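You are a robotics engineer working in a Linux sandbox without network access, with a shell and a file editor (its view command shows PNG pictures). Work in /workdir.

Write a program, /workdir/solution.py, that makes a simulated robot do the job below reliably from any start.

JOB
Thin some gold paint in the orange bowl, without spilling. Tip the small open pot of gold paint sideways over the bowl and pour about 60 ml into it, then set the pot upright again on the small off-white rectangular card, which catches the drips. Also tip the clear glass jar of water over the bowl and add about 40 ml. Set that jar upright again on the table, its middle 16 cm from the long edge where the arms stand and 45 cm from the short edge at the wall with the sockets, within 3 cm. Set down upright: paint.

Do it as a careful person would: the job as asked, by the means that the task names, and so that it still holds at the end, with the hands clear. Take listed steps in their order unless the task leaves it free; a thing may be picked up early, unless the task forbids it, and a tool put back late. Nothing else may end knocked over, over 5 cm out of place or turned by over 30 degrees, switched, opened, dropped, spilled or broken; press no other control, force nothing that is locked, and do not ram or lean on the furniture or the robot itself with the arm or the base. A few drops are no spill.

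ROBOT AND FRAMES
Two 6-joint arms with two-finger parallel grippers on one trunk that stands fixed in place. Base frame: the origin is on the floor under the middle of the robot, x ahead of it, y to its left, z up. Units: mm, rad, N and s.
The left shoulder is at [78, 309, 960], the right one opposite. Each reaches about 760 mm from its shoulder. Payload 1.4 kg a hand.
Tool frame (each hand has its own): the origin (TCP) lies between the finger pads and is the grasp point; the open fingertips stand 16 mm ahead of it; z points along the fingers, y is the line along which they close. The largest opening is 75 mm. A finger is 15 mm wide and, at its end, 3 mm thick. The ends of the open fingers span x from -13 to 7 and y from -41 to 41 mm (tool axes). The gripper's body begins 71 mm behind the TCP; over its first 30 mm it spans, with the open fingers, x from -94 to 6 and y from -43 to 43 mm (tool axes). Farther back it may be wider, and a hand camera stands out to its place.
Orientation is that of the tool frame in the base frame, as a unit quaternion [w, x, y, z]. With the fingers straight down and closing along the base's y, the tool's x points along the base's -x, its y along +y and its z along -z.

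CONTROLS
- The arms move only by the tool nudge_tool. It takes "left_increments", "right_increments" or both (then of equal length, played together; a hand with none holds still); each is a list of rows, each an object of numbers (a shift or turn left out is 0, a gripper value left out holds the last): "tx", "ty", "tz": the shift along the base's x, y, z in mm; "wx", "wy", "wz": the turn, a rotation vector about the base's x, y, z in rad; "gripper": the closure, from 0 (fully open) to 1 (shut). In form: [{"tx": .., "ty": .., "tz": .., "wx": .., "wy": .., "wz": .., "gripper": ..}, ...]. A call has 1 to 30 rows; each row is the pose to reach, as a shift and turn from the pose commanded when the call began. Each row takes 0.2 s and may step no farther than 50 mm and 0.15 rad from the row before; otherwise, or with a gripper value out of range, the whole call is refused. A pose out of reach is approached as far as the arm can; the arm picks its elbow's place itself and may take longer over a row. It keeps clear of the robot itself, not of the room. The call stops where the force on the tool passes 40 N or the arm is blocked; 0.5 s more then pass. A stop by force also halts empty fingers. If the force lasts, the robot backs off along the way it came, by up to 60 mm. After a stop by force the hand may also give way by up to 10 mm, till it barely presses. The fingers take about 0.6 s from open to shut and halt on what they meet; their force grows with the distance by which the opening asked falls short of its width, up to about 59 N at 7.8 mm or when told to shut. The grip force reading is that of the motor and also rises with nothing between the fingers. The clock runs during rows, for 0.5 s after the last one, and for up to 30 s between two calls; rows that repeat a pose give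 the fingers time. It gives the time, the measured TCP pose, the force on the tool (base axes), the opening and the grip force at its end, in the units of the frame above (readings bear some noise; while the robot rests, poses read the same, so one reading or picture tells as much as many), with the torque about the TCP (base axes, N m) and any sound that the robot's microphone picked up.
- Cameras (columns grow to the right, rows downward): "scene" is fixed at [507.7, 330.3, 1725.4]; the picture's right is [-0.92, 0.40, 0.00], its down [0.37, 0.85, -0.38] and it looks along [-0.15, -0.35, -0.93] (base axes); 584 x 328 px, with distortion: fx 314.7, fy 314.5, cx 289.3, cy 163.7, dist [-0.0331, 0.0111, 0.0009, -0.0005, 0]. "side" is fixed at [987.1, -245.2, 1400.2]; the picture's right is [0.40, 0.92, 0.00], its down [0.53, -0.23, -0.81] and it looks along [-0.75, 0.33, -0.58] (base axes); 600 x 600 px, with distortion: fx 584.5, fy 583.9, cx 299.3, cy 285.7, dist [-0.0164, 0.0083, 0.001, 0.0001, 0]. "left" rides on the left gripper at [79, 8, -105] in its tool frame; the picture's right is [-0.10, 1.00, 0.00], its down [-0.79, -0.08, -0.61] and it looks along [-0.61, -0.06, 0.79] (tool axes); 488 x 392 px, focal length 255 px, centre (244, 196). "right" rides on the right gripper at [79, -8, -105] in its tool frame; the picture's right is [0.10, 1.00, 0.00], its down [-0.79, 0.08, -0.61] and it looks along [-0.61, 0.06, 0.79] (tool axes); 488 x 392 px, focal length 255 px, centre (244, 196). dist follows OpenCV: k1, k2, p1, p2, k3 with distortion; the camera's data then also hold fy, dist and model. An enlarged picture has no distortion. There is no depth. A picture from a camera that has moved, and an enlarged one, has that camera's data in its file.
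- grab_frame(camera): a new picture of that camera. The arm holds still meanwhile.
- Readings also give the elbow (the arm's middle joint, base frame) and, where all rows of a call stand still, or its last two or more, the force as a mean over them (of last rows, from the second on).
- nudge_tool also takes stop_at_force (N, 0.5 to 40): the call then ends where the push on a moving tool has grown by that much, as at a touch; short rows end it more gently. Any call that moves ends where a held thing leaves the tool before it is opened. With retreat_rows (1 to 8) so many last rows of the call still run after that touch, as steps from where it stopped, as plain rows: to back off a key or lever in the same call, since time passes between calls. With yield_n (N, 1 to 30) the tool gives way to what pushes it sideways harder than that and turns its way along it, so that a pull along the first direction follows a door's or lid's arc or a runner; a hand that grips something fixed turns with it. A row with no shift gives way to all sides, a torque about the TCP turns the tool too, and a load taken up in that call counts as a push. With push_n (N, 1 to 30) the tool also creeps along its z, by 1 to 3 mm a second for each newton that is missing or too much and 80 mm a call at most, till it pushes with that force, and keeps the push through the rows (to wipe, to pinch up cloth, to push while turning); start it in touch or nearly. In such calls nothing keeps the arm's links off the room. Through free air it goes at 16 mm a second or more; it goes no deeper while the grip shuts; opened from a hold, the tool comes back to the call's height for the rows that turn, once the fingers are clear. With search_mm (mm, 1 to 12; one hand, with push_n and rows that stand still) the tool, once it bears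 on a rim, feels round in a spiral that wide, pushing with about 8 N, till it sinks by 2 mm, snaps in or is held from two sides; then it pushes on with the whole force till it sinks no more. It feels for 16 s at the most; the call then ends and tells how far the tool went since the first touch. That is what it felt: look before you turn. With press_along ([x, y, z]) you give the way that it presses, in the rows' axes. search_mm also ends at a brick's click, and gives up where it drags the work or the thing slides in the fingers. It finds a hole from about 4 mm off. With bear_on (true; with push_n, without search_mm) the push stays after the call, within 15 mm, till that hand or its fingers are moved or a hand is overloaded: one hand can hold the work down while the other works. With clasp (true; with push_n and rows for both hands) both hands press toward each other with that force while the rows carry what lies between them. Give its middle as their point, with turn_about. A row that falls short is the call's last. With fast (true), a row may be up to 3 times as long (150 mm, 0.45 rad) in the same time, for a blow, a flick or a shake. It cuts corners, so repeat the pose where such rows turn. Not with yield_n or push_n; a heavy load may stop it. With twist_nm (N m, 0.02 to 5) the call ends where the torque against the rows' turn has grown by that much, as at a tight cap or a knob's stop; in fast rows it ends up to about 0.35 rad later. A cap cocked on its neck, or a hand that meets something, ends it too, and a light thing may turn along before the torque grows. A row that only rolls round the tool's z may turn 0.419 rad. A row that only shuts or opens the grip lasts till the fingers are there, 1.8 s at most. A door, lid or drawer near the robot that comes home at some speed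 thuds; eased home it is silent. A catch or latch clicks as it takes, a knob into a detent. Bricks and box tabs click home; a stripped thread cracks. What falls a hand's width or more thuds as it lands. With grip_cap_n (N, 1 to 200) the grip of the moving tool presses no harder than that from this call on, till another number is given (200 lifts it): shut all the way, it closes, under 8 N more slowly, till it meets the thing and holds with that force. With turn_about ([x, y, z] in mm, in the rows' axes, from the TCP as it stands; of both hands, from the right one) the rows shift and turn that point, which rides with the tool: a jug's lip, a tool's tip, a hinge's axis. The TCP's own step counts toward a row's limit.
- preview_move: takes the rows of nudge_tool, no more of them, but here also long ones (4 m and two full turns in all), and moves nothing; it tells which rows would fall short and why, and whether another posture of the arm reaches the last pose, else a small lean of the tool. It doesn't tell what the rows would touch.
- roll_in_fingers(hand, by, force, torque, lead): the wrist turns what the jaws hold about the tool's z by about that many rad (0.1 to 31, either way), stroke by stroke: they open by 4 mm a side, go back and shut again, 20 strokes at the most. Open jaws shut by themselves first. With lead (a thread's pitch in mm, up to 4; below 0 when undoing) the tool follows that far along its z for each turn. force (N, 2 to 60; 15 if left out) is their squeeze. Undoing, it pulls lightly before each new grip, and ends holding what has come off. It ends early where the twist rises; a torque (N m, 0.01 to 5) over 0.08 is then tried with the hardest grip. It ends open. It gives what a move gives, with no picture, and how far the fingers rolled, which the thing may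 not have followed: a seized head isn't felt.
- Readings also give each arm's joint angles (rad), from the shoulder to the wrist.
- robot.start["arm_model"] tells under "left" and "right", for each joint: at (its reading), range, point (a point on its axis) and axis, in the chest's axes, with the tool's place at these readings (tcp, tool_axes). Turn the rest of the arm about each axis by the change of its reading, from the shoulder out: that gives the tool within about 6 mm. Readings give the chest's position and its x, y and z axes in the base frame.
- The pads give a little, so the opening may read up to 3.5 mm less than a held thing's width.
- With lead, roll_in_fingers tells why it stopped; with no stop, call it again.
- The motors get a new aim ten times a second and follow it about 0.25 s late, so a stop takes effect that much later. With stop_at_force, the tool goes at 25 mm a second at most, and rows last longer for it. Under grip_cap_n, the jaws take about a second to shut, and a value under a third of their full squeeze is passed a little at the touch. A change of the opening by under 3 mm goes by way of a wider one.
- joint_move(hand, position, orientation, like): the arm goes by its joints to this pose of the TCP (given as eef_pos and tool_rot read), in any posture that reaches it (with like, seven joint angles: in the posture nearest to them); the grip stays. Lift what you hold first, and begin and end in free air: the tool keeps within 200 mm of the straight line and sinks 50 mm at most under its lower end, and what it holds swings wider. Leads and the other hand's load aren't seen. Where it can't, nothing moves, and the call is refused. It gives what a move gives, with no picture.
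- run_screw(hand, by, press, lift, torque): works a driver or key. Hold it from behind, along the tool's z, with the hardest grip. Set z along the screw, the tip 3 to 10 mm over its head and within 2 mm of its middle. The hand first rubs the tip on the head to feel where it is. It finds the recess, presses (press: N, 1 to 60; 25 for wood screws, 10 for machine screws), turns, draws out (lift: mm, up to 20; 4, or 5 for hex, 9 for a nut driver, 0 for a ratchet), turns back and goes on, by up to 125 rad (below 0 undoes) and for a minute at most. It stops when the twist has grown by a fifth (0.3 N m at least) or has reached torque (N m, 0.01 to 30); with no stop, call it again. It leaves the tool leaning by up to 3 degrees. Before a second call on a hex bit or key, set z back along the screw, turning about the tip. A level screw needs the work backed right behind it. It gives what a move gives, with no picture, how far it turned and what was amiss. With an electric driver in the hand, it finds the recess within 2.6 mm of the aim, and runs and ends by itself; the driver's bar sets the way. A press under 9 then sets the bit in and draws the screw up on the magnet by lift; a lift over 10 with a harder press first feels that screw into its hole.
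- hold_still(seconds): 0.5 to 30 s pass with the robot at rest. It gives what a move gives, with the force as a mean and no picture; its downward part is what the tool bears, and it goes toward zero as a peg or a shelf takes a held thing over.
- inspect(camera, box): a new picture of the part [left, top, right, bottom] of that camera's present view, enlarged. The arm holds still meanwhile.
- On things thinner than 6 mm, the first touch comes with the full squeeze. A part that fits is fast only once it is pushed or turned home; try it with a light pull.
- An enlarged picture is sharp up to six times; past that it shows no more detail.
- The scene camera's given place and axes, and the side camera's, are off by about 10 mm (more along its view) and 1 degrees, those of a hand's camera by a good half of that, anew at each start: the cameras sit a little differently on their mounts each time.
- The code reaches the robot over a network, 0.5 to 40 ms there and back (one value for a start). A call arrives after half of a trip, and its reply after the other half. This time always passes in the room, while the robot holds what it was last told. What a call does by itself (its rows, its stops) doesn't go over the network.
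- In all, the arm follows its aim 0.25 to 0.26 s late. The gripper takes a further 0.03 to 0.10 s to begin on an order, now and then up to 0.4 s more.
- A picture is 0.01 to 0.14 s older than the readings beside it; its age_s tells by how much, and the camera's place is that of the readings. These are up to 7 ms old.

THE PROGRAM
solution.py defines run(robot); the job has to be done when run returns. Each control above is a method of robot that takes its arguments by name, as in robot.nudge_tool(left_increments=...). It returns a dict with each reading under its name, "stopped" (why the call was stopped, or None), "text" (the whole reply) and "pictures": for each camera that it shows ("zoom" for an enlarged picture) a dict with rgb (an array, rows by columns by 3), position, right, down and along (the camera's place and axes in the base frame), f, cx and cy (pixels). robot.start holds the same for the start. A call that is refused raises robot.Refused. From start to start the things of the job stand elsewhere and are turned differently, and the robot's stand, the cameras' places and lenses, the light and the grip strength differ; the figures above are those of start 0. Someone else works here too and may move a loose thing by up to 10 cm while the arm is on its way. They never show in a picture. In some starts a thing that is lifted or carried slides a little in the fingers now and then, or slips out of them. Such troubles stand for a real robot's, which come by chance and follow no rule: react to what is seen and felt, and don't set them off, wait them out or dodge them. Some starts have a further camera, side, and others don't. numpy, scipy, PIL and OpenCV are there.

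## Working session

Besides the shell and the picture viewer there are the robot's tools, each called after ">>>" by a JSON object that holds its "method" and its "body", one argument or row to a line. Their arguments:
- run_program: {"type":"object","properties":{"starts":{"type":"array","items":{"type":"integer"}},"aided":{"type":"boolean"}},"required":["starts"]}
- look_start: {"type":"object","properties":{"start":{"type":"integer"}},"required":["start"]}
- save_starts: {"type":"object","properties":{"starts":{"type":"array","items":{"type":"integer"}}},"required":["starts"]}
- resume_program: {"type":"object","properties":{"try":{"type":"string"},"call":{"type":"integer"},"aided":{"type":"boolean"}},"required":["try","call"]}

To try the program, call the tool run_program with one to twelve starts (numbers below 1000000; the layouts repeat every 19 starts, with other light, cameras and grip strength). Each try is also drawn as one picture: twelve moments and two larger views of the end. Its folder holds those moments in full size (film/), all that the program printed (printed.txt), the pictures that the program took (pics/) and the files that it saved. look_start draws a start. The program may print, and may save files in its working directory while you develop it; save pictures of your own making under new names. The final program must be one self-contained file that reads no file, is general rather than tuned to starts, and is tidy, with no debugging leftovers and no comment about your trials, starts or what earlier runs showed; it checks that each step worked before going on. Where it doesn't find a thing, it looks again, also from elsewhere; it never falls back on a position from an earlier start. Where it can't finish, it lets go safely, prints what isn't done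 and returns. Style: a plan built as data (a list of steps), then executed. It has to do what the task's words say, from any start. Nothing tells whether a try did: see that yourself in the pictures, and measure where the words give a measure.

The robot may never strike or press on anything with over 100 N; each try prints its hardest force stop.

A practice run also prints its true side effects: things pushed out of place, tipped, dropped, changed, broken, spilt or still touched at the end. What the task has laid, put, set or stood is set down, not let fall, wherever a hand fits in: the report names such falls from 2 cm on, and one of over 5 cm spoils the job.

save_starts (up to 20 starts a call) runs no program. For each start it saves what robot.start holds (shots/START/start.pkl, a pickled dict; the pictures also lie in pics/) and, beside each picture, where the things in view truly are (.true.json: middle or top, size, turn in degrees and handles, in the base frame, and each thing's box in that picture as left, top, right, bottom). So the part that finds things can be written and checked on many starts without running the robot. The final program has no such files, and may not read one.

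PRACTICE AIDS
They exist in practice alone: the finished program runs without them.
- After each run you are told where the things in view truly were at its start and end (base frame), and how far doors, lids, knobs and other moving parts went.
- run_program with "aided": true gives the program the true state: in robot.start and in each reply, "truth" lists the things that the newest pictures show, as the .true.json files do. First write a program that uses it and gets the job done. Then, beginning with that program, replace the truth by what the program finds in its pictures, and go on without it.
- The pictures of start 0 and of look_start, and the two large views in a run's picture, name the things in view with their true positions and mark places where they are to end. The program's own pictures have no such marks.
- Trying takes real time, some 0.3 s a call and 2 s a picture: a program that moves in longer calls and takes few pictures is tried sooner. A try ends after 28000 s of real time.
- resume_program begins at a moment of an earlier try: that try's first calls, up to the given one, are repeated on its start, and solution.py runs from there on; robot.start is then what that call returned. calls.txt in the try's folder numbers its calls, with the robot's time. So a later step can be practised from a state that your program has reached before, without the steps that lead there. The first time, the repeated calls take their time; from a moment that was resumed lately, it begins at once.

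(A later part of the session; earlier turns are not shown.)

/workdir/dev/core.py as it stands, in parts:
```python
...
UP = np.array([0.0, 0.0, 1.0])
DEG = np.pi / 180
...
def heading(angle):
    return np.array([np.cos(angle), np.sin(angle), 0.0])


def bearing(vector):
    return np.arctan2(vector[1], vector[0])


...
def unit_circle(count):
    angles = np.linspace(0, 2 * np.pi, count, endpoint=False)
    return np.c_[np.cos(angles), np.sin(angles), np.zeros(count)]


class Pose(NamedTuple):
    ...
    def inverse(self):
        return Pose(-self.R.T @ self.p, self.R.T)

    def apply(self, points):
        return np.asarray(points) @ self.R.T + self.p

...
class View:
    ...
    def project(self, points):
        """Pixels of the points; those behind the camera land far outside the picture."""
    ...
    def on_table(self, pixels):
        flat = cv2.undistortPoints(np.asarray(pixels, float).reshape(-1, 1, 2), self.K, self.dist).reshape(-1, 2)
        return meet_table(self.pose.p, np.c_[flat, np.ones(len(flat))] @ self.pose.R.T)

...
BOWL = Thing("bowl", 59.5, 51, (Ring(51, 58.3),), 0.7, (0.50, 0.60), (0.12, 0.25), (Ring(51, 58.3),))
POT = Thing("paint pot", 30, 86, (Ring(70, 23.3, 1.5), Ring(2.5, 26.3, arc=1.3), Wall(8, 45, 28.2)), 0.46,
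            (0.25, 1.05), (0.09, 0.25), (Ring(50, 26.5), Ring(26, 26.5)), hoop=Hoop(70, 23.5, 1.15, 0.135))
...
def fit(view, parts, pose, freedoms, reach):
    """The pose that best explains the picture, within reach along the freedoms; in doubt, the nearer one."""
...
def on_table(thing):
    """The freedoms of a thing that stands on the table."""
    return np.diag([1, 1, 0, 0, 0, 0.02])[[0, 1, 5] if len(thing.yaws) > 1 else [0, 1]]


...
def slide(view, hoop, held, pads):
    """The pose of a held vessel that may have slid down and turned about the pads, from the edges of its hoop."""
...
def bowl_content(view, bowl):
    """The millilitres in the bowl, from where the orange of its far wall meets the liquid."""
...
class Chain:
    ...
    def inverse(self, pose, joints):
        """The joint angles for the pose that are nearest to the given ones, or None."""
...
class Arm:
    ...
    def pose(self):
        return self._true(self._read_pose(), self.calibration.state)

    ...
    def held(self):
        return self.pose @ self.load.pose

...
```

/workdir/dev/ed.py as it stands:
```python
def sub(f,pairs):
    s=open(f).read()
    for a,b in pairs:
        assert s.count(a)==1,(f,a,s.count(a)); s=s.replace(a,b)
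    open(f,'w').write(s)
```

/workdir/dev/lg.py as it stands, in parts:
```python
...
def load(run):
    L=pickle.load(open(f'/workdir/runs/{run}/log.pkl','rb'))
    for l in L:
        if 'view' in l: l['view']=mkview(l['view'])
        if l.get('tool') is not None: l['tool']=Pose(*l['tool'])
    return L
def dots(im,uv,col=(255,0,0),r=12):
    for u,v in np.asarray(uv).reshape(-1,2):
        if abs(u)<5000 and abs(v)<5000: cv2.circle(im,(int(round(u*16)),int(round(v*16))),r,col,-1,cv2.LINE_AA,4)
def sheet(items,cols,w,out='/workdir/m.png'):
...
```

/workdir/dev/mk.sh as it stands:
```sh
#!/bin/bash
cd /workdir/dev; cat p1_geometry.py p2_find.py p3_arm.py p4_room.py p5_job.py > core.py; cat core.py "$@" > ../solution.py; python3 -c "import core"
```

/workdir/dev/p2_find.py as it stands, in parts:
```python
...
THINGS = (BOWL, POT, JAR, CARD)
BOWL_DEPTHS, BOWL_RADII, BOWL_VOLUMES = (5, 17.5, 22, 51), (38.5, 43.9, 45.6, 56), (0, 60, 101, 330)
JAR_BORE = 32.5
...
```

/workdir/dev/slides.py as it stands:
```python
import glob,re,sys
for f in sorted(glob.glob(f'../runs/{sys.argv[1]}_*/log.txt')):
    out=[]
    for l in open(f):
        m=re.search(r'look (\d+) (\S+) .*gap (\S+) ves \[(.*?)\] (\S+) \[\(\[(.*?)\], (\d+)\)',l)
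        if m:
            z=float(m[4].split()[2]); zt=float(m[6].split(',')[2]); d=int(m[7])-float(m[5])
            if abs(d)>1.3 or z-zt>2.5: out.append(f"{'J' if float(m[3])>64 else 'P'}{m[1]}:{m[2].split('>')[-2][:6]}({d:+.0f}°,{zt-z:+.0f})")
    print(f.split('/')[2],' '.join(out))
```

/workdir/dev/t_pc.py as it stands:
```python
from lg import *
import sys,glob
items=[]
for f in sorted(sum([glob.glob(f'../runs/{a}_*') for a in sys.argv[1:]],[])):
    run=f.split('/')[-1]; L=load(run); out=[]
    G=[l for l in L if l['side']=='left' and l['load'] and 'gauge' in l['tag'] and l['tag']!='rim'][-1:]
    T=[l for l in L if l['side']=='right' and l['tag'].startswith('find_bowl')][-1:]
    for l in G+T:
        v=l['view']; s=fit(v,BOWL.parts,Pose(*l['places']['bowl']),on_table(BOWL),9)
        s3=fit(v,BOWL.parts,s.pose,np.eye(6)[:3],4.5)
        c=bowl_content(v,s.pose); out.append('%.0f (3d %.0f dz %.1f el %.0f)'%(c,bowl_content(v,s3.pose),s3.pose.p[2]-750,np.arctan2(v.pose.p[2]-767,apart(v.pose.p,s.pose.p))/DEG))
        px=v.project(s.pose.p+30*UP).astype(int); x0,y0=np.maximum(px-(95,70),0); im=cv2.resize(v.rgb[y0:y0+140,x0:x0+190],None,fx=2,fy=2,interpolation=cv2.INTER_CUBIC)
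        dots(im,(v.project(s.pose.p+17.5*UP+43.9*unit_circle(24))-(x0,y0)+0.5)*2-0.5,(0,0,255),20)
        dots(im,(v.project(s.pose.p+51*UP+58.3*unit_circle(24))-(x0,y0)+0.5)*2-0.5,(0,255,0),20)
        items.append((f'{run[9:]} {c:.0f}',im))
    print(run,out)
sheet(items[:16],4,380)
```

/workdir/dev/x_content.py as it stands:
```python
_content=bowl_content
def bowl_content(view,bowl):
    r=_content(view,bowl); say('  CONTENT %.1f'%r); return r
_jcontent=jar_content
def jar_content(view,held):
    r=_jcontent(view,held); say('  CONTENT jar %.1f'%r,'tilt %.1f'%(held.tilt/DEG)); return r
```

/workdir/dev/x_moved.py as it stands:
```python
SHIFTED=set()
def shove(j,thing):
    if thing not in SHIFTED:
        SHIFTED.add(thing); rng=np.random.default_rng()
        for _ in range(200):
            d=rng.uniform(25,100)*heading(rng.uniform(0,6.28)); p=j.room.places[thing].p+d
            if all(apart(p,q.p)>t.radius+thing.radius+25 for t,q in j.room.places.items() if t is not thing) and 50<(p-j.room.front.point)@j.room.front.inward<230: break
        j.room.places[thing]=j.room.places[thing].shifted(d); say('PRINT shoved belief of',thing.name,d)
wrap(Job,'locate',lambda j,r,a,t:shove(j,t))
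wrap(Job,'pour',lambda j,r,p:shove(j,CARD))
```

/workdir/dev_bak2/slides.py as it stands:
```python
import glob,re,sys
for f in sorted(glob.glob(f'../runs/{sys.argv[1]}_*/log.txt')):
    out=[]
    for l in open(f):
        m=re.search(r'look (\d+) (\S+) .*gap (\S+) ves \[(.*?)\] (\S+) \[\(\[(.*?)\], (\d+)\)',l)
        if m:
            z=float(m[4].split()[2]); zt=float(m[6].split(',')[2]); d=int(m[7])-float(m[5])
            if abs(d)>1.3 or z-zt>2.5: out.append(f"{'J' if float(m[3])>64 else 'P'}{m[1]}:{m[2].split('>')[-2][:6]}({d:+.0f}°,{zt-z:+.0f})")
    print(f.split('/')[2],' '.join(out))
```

View /workdir/m1.png

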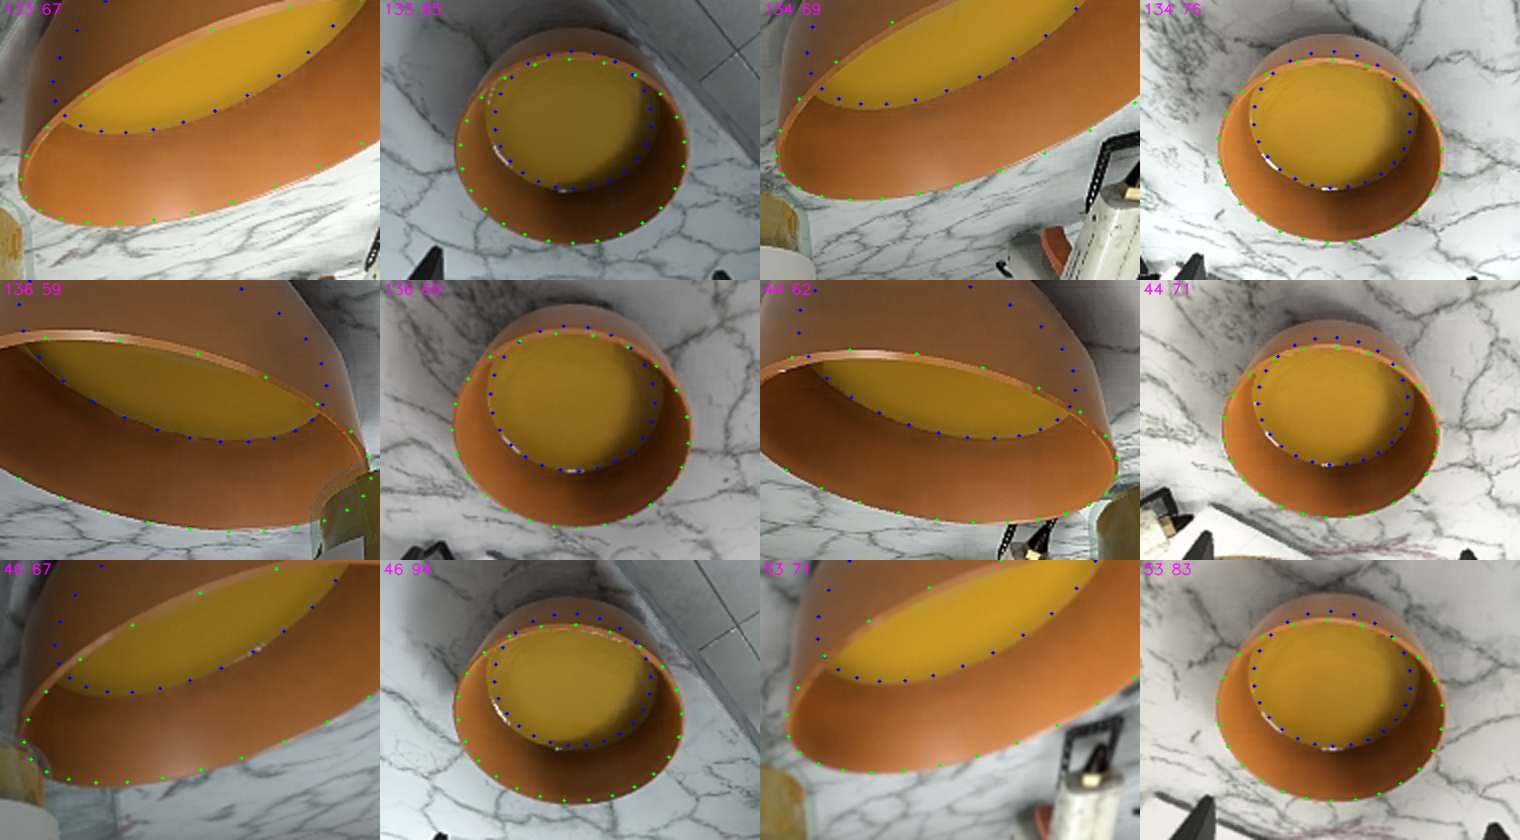

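```bash
cd /workdir/dev; cat > t_pl.py <<'EOF'
from lg import *
import sys
items=[]
for run in sys.argv[1:]:
    L=load(run)
    J=[i for i,l in enumerate(L) if l['side']=='left' and l['load'] and l['tag']!='rim' and ('gauge' in l['tag'] or 'set_down' in l['tag'])]
    for i in (J[0],J[-1]):
        l=L[i]; v=l['view']; r=L[i+1]; h0=Pose(*r['load'][1]); h=slide(r['view'],POT.hoop,h0,h0.inverse().p); held=l['tool']@h
        px=v.project(held.apply(40*UP)).astype(int); x0,y0=px-(70,110); k=3
        im=cv2.resize(v.rgb[y0:y0+220,x0:x0+140],None,fx=k,fy=k,interpolation=cv2.INTER_CUBIC)
        e=bearing(v.pose.p-held.p)
        for hh in range(0,75,5):
            dots(im,(v.project(held.apply(hh*UP)+26.5*np.array([heading(e+t*DEG) for t in (-70,-35,0,35,70)]))-(x0,y0)+0.5)*k-0.5,(255,0,0) if hh%25==0 else (0,0,255),24)
        items.append((f'{run[9:]} {held.tilt/DEG:.1f}',im))
sheet(items,4,420)
EOF
python3 t_pl.py 019_start53 019_start136 019_start46 019_start134
```

```text
(no output)
```

View /workdir/m.png

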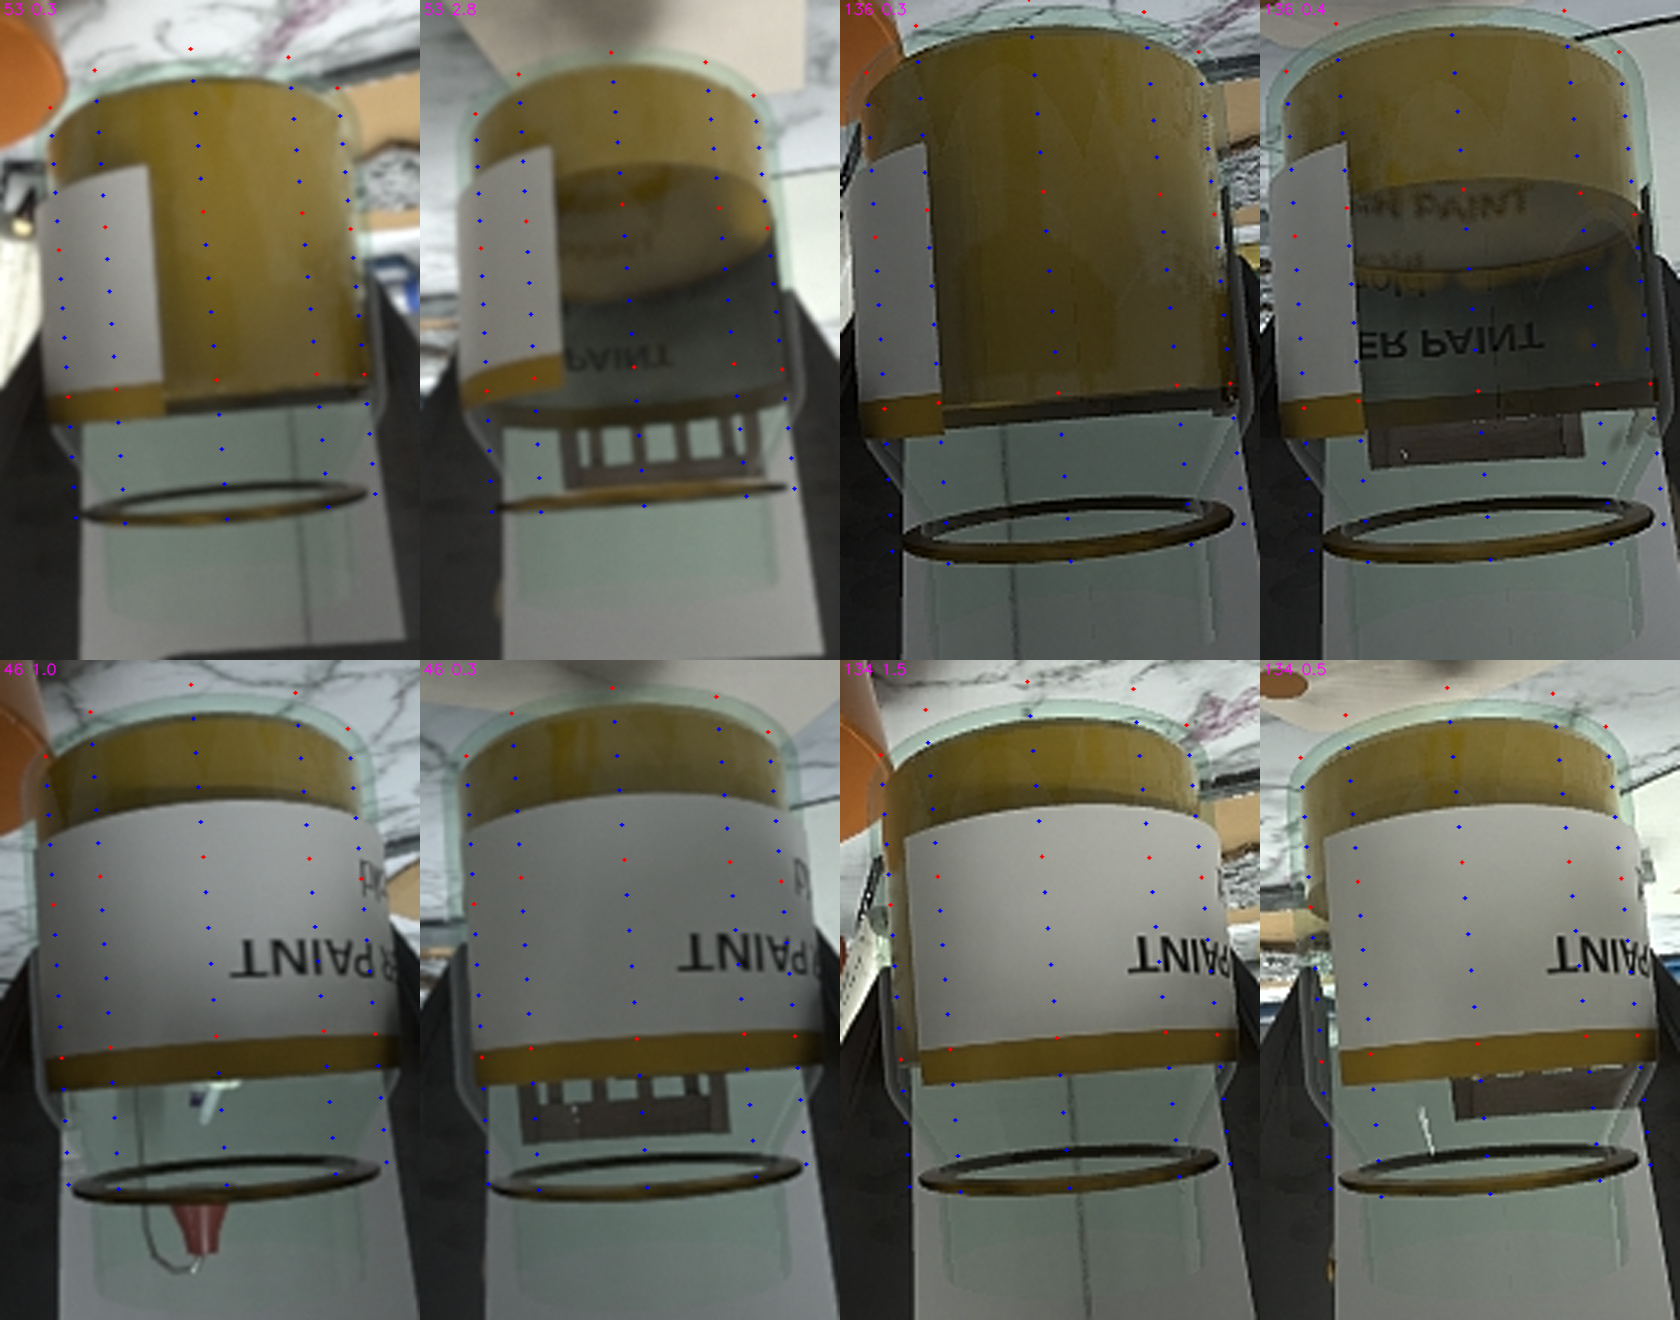

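```bash
cd /workdir/dev; cat > t_pl2.py <<'EOF'
from lg import *
import sys,glob,re
items=[]
for f in sorted(sum([glob.glob(f'../runs/{a}_*') for a in sys.argv[1:]],[])):
    run=f.split('/')[-1]; L=load(run)
    J=[i for i,l in enumerate(L) if l['side']=='left' and l['load'] and l['tag']!='rim' and ('gauge' in l['tag'])]
    if len(J)<2: continue
    i=J[-1]; l=L[i]; v=l['view']; r=L[i+1]; h0=Pose(*r['load'][1]); h=slide(r['view'],POT.hoop,h0,h0.inverse().p); held=l['tool']@h
    px=v.project(held.apply(22*UP)).astype(int); x0,y0=px-(70,60); k=2.2
    im=cv2.resize(v.rgb[y0:y0+120,x0:x0+140],None,fx=k,fy=k,interpolation=cv2.INTER_CUBIC)
    im=(255*(im/np.percentile(im,90)).clip(0,1)**0.8).astype(np.uint8)
    dots(im,(v.project(held.apply(24*UP)+26.5*unit_circle(20))-(x0,y0)+0.5)*k-0.5,(255,0,0),20)
    e=bearing(v.pose.p-held.p)
    dots(im,(v.project(held.apply(4.7*UP)+26.5*np.array([heading(e+t*DEG) for t in (-60,-30,0,30,60)]))-(x0,y0)+0.5)*k-0.5,(0,0,255),20)
    c=bowl_content(v,fit(v,BOWL.parts,Pose(*l['places']['bowl']),on_table(BOWL),6).pose)
    items.append((f'{run[2:3]} {run[9:]} {c:.0f}',im))
sheet(items,6,308)
EOF
python3 t_pl2.py 017 018 019
```

```text
(no output)
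```

View /workdir/m.png

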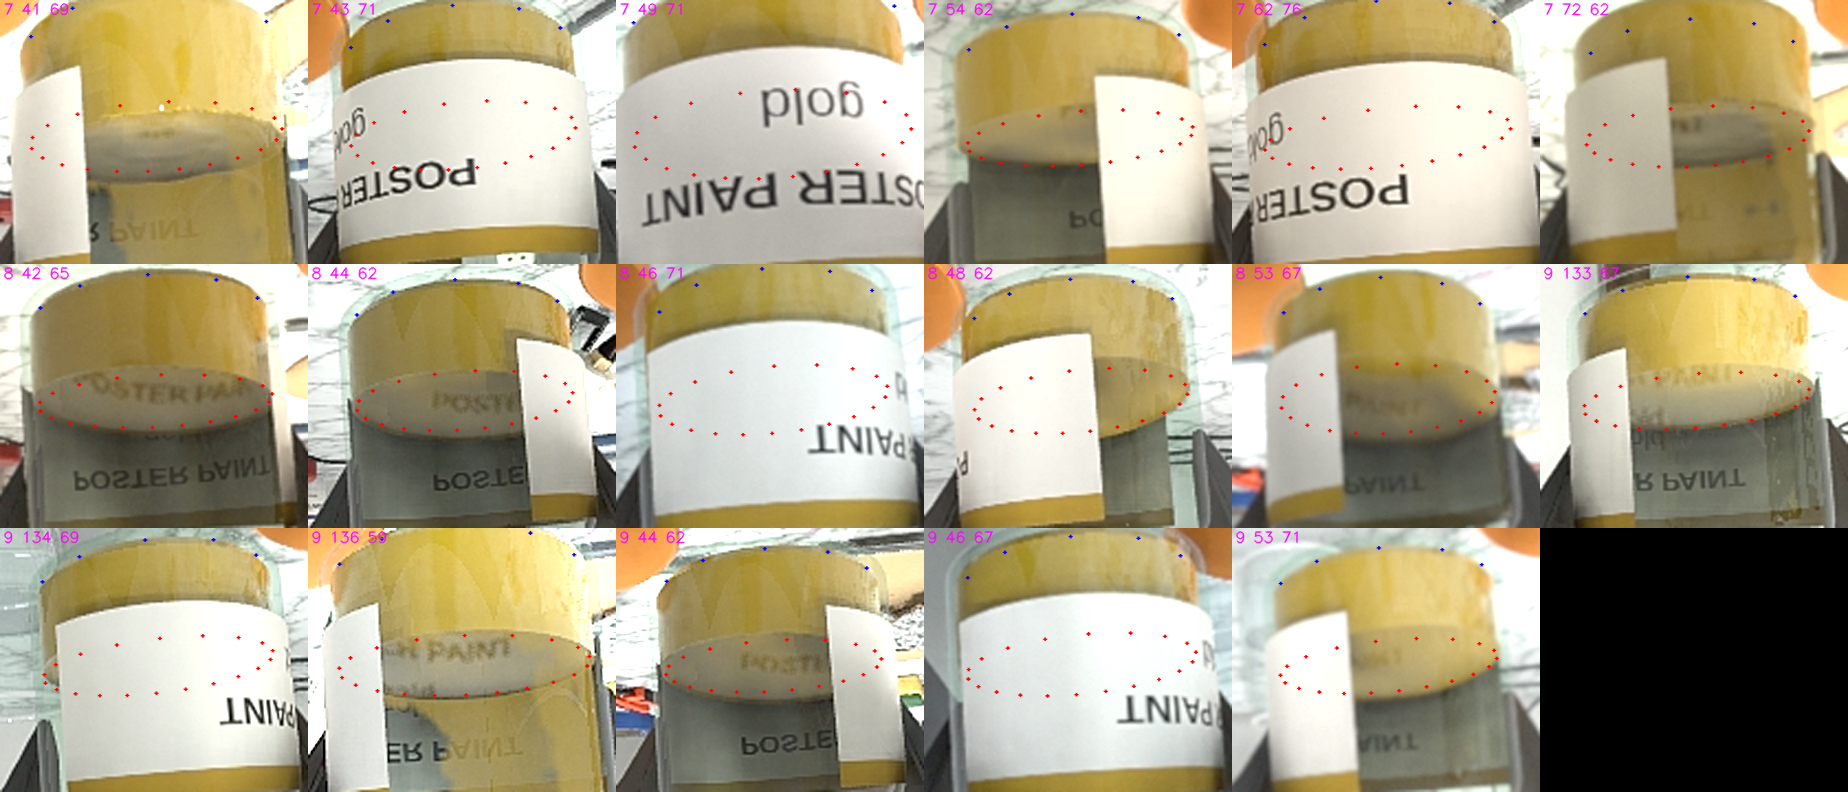

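```bash
cd /workdir/dev; python3 - <<'EOF'
from ed import sub
sub('p2_find.py',[("(5, 17.5, 22, 51), (38.5, 43.9, 45.6, 56), (0, 60, 101, 330)","(5, 18, 51), (38.5, 44.1, 56), (0, 60, 320)")])
EOF
./mk.sh d_log.py x_content.py x_moved.py; python3 t_pc.py 017 019 | cut -c1-30
```

```text
017_start41 ['64 (3d 64 dz -0.
017_start43 ['66 (3d 70 dz 1.2
017_start49 ['66 (3d 66 dz -0.
017_start54 ['59 (3d 58 dz 0.2
017_start62 ['72 (3d 70 dz 0.2
017_start72 ['59 (3d 59 dz 0.4
019_start133 ['64 (3d 66 dz 2.
019_start134 ['64 (3d 66 dz -1
019_start136 ['57 (3d 57 dz -1
019_start44 ['59 (3d 59 dz -0.
019_start46 ['62 (3d 68 dz 1.7
019_start53 ['66 (3d 68 dz -0.
```

>>> {"method": "run_program", "body": {
  "starts": [135,137,138,140],
  "aided": true
}}

```text
start 135: the program ran to its end; ended at 296 s after 135 calls; force stops 0; side effects: none; picture: runs/020_start135/film.png
truly, at the start (base frame, mm): poster paint jar middle [446.0, 144.0, 793.0], turned 173.0 degrees; bead bowl middle [396.0, -10.0, 775.0], turned -107.0 degrees; cardboard gift tag middle [401.0, 359.0, 751.0], turned 43.0 degrees; rinsing jar middle [309.0, -177.0, 795.0], turned 24.0 degrees; craft table front top [395.0, 70.0, 750.0], turned -90.0 degrees; lid middle [330.0, 220.0, 757.0], turned -90.0 degrees
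truly, at the end (base frame, mm): poster paint jar middle [401.0, 359.0, 795.0], turned -92.0 degrees; bead bowl middle [396.0, -10.0, 775.0], turned -107.0 degrees; cardboard gift tag middle [401.0, 359.0, 751.0], turned 43.0 degrees; rinsing jar middle [430.0, -232.0, 795.0], turned -31.0 degrees; craft table front top [395.0, 70.0, 750.0], turned -90.0 degrees; lid middle [330.0, 220.0, 757.0], turned -90.0 degrees; socket switch middle [602.0, -658.0, 920.0], turned to 0.0 degrees (shut 0.0, open 16.0)
truly, parts that move: socket switch turns from 0 (shut) to 16 (open) degrees: 0 at the start, 0 to 0 on the way, 0 at the end; glue gun switch slides from 0 (shut) to 9 (open) mm: -0 at the start, -0 to -0 on the way, -0 at the end; glue gun trigger turns from 0 (shut) to 16 (open) degrees: -0 at the start, -0 to -0 on the way, -0 at the end; glue gun stand turns from 0 (shut) to 135 (open) degrees: -0 at the start, -0 to -0 on the way, -0 at the end
Trouble in the step 'pick up the paint pot': the paint pot seems to have been moved.
Trouble in the step 'pour 60 ml of paint into the bowl': the bowl seems to have been moved.
The level shows about 59 ml poured from the paint pot.
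Trouble in the step 'pick up the water jar': the water jar seems to have been moved.
The level shows about 36 ml poured from the water jar.
Done.

start 137: the program ran to its end; ended at 363 s after 174 calls; force stops 0; side effects: none; picture: runs/020_start137/film.png
truly, at the start (base frame, mm): poster paint jar middle [394.0, 49.0, 793.0], turned 51.0 degrees; bead bowl middle [472.0, -87.0, 775.0], turned 14.0 degrees; cardboard gift tag middle [505.0, 191.0, 751.0], turned 114.0 degrees; rinsing jar middle [367.0, -307.0, 795.0], turned -168.0 degrees; craft table front top [445.0, 20.0, 750.0], turned -90.0 degrees; lid middle [380.0, 170.0, 757.0], turned -90.0 degrees
truly, at the end (base frame, mm): poster paint jar middle [507.0, 193.0, 795.0], turned 87.0 degrees; bead bowl middle [472.0, -87.0, 775.0], turned 14.0 degrees; cardboard gift tag middle [505.0, 191.0, 751.0], turned 114.0 degrees; rinsing jar middle [483.0, -281.0, 795.0], turned -115.0 degrees; craft table front top [445.0, 20.0, 750.0], turned -90.0 degrees; lid middle [380.0, 170.0, 757.0], turned -90.0 degrees
truly, parts that move: glue gun trigger turns from 0 (shut) to 16 (open) degrees: -0 at the start, -0 to -0 on the way, -0 at the end; glue gun stand turns from 0 (shut) to 135 (open) degrees: -0 at the start, -0 to -0 on the way, -0 at the end; socket switch turns from 0 (shut) to 16 (open) degrees: 0 at the start, 0 to 0 on the way, 0 at the end; glue gun switch slides from 0 (shut) to 9 (open) mm: -0 at the start, -0 to -0 on the way, -0 at the end
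Trouble in the step 'pick up the paint pot': the paint pot seems to have been moved.
Trouble in the step 'pick up the paint pot': the left arm stopped short: stopped in row 8 (left hand): the held thing left the tool; the commanded pose is now the measured one.
Trouble in the step 'pour 60 ml of paint into the bowl': the bowl seems to have been moved.
The level shows about 58 ml poured from the paint pot.
Trouble in the step 'pick up the water jar': the water jar seems to have been moved.
Trouble in the step 'pick up the water jar': the right arm stopped short: stopped in row 8 (right hand): the held thing left the tool; the commanded pose is now the measured one.
The level shows about 37 ml poured from the water jar.
Done.

start 138: the program ran to its end; ended at 302 s after 135 calls; force stops 0; side effects: none; picture: runs/020_start138/film.png
truly, at the start (base frame, mm): poster paint jar middle [450.0, 100.0, 793.0], turned -90.0 degrees; bead bowl middle [433.0, -28.0, 775.0], turned -59.0 degrees; cardboard gift tag middle [438.0, 299.0, 751.0], turned 66.0 degrees; rinsing jar middle [357.0, -315.0, 795.0], turned 80.0 degrees; craft table front top [395.0, 70.0, 750.0], turned -90.0 degrees; lid middle [330.0, 220.0, 757.0], turned -90.0 degrees; glue gun stand middle [643.0, -143.0, 766.0], turned to -0.0 degrees (shut 0.0, open 135.0); loaded glue stick middle [703.0, -237.0, 868.0], turned 124.0 degrees; glue gun middle [681.0, -204.0, 778.0], turned 124.0 degrees; plain cardboard petal middle [604.0, 575.0, 751.0], turned -76.0 degrees
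truly, at the end (base frame, mm): poster paint jar middle [438.0, 297.0, 795.0], turned -63.0 degrees; bead bowl middle [433.0, -28.0, 775.0], turned -59.0 degrees; cardboard gift tag middle [438.0, 299.0, 751.0], turned 66.0 degrees; rinsing jar middle [431.0, -237.0, 795.0], turned 148.0 degrees; craft table front top [395.0, 70.0, 750.0], turned -90.0 degrees; socket switch middle [602.0, -658.0, 920.0], turned to 0.0 degrees (shut 0.0, open 16.0); lid middle [330.0, 220.0, 757.0], turned -90.0 degrees
truly, parts that move: glue gun stand turns from 0 (shut) to 135 (open) degrees: -0 at the start, -0 to -0 on the way, -0 at the end; socket switch turns from 0 (shut) to 16 (open) degrees: 0 at the start, 0 to 0 on the way, 0 at the end; glue gun switch slides from 0 (shut) to 9 (open) mm: -0 at the start, -0 to -0 on the way, -0 at the end; glue gun trigger turns from 0 (shut) to 16 (open) degrees: -0 at the start, -0 to -0 on the way, -0 at the end
Trouble in the step 'pick up the paint pot': the paint pot seems to have been moved.
Trouble in the step 'pour 60 ml of paint into the bowl': the bowl seems to have been moved.
The level shows about 62 ml poured from the paint pot.
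Trouble in the step 'pick up the water jar': the water jar seems to have been moved.
The level shows about 40 ml poured from the water jar.
Done.

start 140: the program ran to its end; ended at 352 s after 161 calls; force stops 0; side effects: none; picture: runs/020_start140/film.png
truly, at the start (base frame, mm): poster paint jar middle [512.0, -27.0, 793.0], turned 156.0 degrees; bead bowl middle [351.0, -91.0, 775.0], turned -26.0 degrees; cardboard gift tag middle [467.0, 205.0, 751.0], turned -101.0 degrees; rinsing jar middle [334.0, -357.0, 795.0], turned 54.0 degrees; craft table front top [395.0, 20.0, 750.0], turned -90.0 degrees; lid middle [330.0, 170.0, 757.0], turned -90.0 degrees; plain cardboard petal middle [604.0, 525.0, 751.0], turned -76.0 degrees; glue gun stand middle [643.0, -193.0, 766.0], turned to -0.0 degrees (shut 0.0, open 135.0); loaded glue stick middle [703.0, -287.0, 868.0], turned 124.0 degrees; glue gun middle [681.0, -254.0, 778.0], turned 124.0 degrees
truly, at the end (base frame, mm): poster paint jar middle [467.0, 205.0, 795.0], turned -177.0 degrees; bead bowl middle [351.0, -91.0, 775.0], turned -26.0 degrees; cardboard gift tag middle [467.0, 205.0, 751.0], turned -101.0 degrees; rinsing jar middle [431.0, -284.0, 795.0], turned 129.0 degrees; craft table front top [395.0, 20.0, 750.0], turned -90.0 degrees; socket switch middle [602.0, -708.0, 920.0], turned to 0.0 degrees (shut 0.0, open 16.0); lid middle [330.0, 170.0, 757.0], turned -90.0 degrees
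truly, parts that move: glue gun stand turns from 0 (shut) to 135 (open) degrees: -0 at the start, -0 to -0 on the way, -0 at the end; socket switch turns from 0 (shut) to 16 (open) degrees: 0 at the start, 0 to 0 on the way, 0 at the end; glue gun trigger turns from 0 (shut) to 16 (open) degrees: -0 at the start, -0 to -0 on the way, -0 at the end; glue gun switch slides from 0 (shut) to 9 (open) mm: -0 at the start, -0 to -0 on the way, -0 at the end
Trouble in the step 'pick up the paint pot': the paint pot seems to have been moved.
Trouble in the step 'pour 60 ml of paint into the bowl': the bowl seems to have been moved.
The level shows about 58 ml poured from the paint pot.
Trouble in the step 'pick up the water jar': the water jar seems to have been moved.
Trouble in the step 'pick up the water jar': the water jar has slipped in the fingers.
The level shows about 40 ml poured from the water jar.
Done.
```

```bash
cd /workdir/dev; for s in 135 137 138 140; do echo == $s; grep -E "POURED|CONTENT|stance|PRINT|HUNT|STOPPED|SOUND|RECOVER" ../runs/020_start$s/log.txt | cut -c1-190; grep SLIDE ../runs/020_start$s/log.txt | awk '{printf "%s/%s ", $5,$7}'; echo; done; python3 slides.py 020
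```

```text
== 135
 164  55.2 PRINT shoved belief of bowl [35.8 35.4  0. ]
 175  60.3 PRINT shoved belief of paint pot [-29.9  -6.5   0. ]
 187  67.2 PRINT Trouble in the step 'pick up the paint pot': the paint pot seems to have been moved.
 187  67.2 RECOVER
 275 104.8   CONTENT 0.0
 276 104.8   stance [-49.1 -45. ] radial -37
 317 112.2 PRINT Trouble in the step 'pour 60 ml of paint into the bowl': the bowl seems to have been moved.
 317 112.2 RECOVER
 404 120.8   CONTENT 0.0
 404 120.8   stance [-19.1  45. ] radial -43
 506 154.6   POURED paint pot asked 81.2 got 80.9
 520 157.7   CONTENT 58.8
 520 157.7 PRINT The level shows about 59 ml poured from the paint pot.
 598 198.7 PRINT shoved belief of water jar [13.6 60.7  0. ]
 613 205.5 PRINT Trouble in the step 'pick up the water jar': the water jar seems to have been moved.
 613 205.5 RECOVER
 708 241.6   CONTENT jar 139.4 tilt 1.4
 708 241.6   stance [ 40. -45.] radial 40
 905 271.5   POURED water jar asked 69.1 got 68.5
 913 271.5   CONTENT jar 103.7 tilt 2.9
 913 271.5 PRINT The level shows about 36 ml poured from the water jar.
 964 296.4 PRINT Done.
-0.8/0.5 -0.0/-0.0 -0.0/-0.0 -0.4/-0.0 -0.0/-0.0 0.2/-0.0 -0.0/-0.0 -0.4/-0.0 -0.0/-0.0 -0.6/0.0 -0.0/0.0 -0.0/0.0 0.2/0.5 -0.0/-0.5 -0.2/-0.0 
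== 137
 174  59.9 PRINT shoved belief of bowl [-87.4  -3.7   0. ]
 185  65.9 PRINT shoved belief of paint pot [30.9 22.6  0. ]
 193  70.7 PRINT Trouble in the step 'pick up the paint pot': the paint pot seems to have been moved.
 193  70.7 RECOVER
 252  99.7 STOPPED nudge_tool stopped in row 8 (left hand): the held thing left the tool; the commanded pose is now the measured one " 74.9\nright_grasp_force: 0.0\nright_joint angles: [-0.6
 252  99.7 PRINT Trouble in the step 'pick up the paint pot': the left arm stopped short: stopped in row 8 (left hand): the held thing left the tool; the commanded pose is now the measured o
 252  99.7 RECOVER
 342 136.3   CONTENT 0.0
 343 136.3   stance [-73.6 -45. ] radial -50
 401 145.3 PRINT Trouble in the step 'pour 60 ml of paint into the bowl': the bowl seems to have been moved.
 401 145.3 RECOVER
 460 153.7   CONTENT 0.0
 461 153.7   stance [-6.6 45. ] radial -43
 697 188.5   POURED paint pot asked 81.2 got 80.5
 718 191.8   CONTENT 57.7
 718 191.8 PRINT The level shows about 58 ml poured from the paint pot.
 832 234.6 PRINT shoved belief of water jar [93.6 31.7  0. ]
 843 239.4 PRINT Trouble in the step 'pick up the water jar': the water jar seems to have been moved.
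 843 239.4 RECOVER
 910 274.0 STOPPED nudge_tool stopped in row 8 (right hand): the held thing left the tool; the commanded pose is now the measured one "p: 0.1\nright_grasp_force: 38.9\nright_joint angles: [0
 910 274.0 PRINT Trouble in the step 'pick up the water jar': the right arm stopped short: stopped in row 8 (right hand): the held thing left the tool; the commanded pose is now the measured
 910 274.0 RECOVER
 987 309.5   CONTENT jar 138.5 tilt 1.5
 988 309.5   stance [ 14.7 -45. ] radial 27
1137 338.8   POURED water jar asked 69.1 got 68.7
1146 338.8   CONTENT jar 102.0 tilt 2.3
1146 338.8 PRINT The level shows about 37 ml poured from the water jar.
1183 363.4 PRINT Done.
-1.0/0.5 -0.4/1.0 -0.0/0.0 -0.0/0.0 -0.0/0.0 -0.0/-0.5 -0.0/0.5 -0.0/-0.5 -0.0/-0.0 -0.0/-0.0 -1.6/-0.5 -1.0/0.0 -0.0/0.0 -0.0/0.0 -0.2/0.0 -0.0/0.0 -0.0/0.0 
== 138
 174  57.5 PRINT shoved belief of bowl [ 16.9 -31.2   0. ]
 184  62.2 PRINT shoved belief of paint pot [-16.   53.5   0. ]
 195  68.0 PRINT Trouble in the step 'pick up the paint pot': the paint pot seems to have been moved.
 195  68.0 RECOVER
 280 103.8   CONTENT 0.0
 281 103.8   stance [-66.9 -45. ] radial -43
 329 113.0 PRINT Trouble in the step 'pour 60 ml of paint into the bowl': the bowl seems to have been moved.
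 329 113.0 RECOVER
 400 123.3   CONTENT 0.0
 400 123.3   stance [-65.5 -45. ] radial -41
 508 156.1   POURED paint pot asked 81.2 got 80.7
 521 158.9   CONTENT 62.0
 521 158.9 PRINT The level shows about 62 ml poured from the paint pot.
 609 203.7 PRINT shoved belief of water jar [-24.6  24.3   0. ]
 622 211.0 PRINT Trouble in the step 'pick up the water jar': the water jar seems to have been moved.
 622 211.0 RECOVER
 716 244.2   CONTENT jar 137.7 tilt 1.2
 717 244.2   stance [48.9 45. ] radial 37
 890 276.8   POURED water jar asked 69.1 got 69.1
 898 276.8   CONTENT jar 97.9 tilt 1.8
 898 276.8 PRINT The level shows about 40 ml poured from the water jar.
 946 302.0 PRINT Done.
0.8/0.5 -0.0/-0.0 -0.0/-0.0 -0.0/-0.0 -0.0/-0.0 -0.0/-0.0 -0.2/-0.0 -0.0/-0.0 -0.2/-0.0 0.2/0.0 -0.0/0.0 -0.0/0.0 -0.4/-0.5 0.2/0.5 -0.0/0.0 
== 140
 182  57.7 PRINT shoved belief of bowl [ 4.6 49.8  0. ]
 193  63.4 PRINT shoved belief of paint pot [-45.5  56.5   0. ]
 208  70.9 PRINT Trouble in the step 'pick up the paint pot': the paint pot seems to have been moved.
 208  70.9 RECOVER
 298 109.7   CONTENT 0.0
 298 109.7   stance [-61.4 -45. ] radial -49
 357 118.0 PRINT Trouble in the step 'pour 60 ml of paint into the bowl': the bowl seems to have been moved.
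 357 118.0 RECOVER
 437 127.0   CONTENT 0.0
 438 127.0   stance [-77.6 -45. ] radial -54
 542 162.1   POURED paint pot asked 81.2 got 81.5
 554 165.0   CONTENT 57.7
 554 165.0 PRINT The level shows about 58 ml poured from the paint pot.
 648 209.9 PRINT shoved belief of water jar [  4.9 -33.1   0. ]
 663 216.5 PRINT Trouble in the step 'pick up the water jar': the water jar seems to have been moved.
 663 216.5 RECOVER
 751 249.7 PRINT Trouble in the step 'pick up the water jar': the water jar has slipped in the fingers.
 751 249.7 RECOVER
 868 294.1   CONTENT jar 138.5 tilt 1.4
 868 294.1   stance [48.5 45. ] radial 36
 982 327.4   POURED water jar asked 69.1 got 68.5
 989 327.4   CONTENT jar 98.7 tilt 1.7
 989 327.4 PRINT The level shows about 40 ml poured from the water jar.
1046 351.8 PRINT Done.
-0.2/0.5 -0.0/0.5 -0.0/0.0 -0.0/-0.5 -0.0/0.0 -0.0/0.5 -0.2/0.0 1.0/1.5 -0.0/0.0 -0.4/-0.5 32.0/-0.0 -0.0/-0.0 -0.0/-0.0 -0.0/-0.0 1.0/-0.0 -0.2/-0.0 0.2/-0.0 
020_start135 
020_start137 P23:aim_at(+1°,-4) P27:aim_at(+1°,-4) J56:aim_at(-0°,-3)
020_start138 
020_start140 J40:pick_u(+0°,-33)
```

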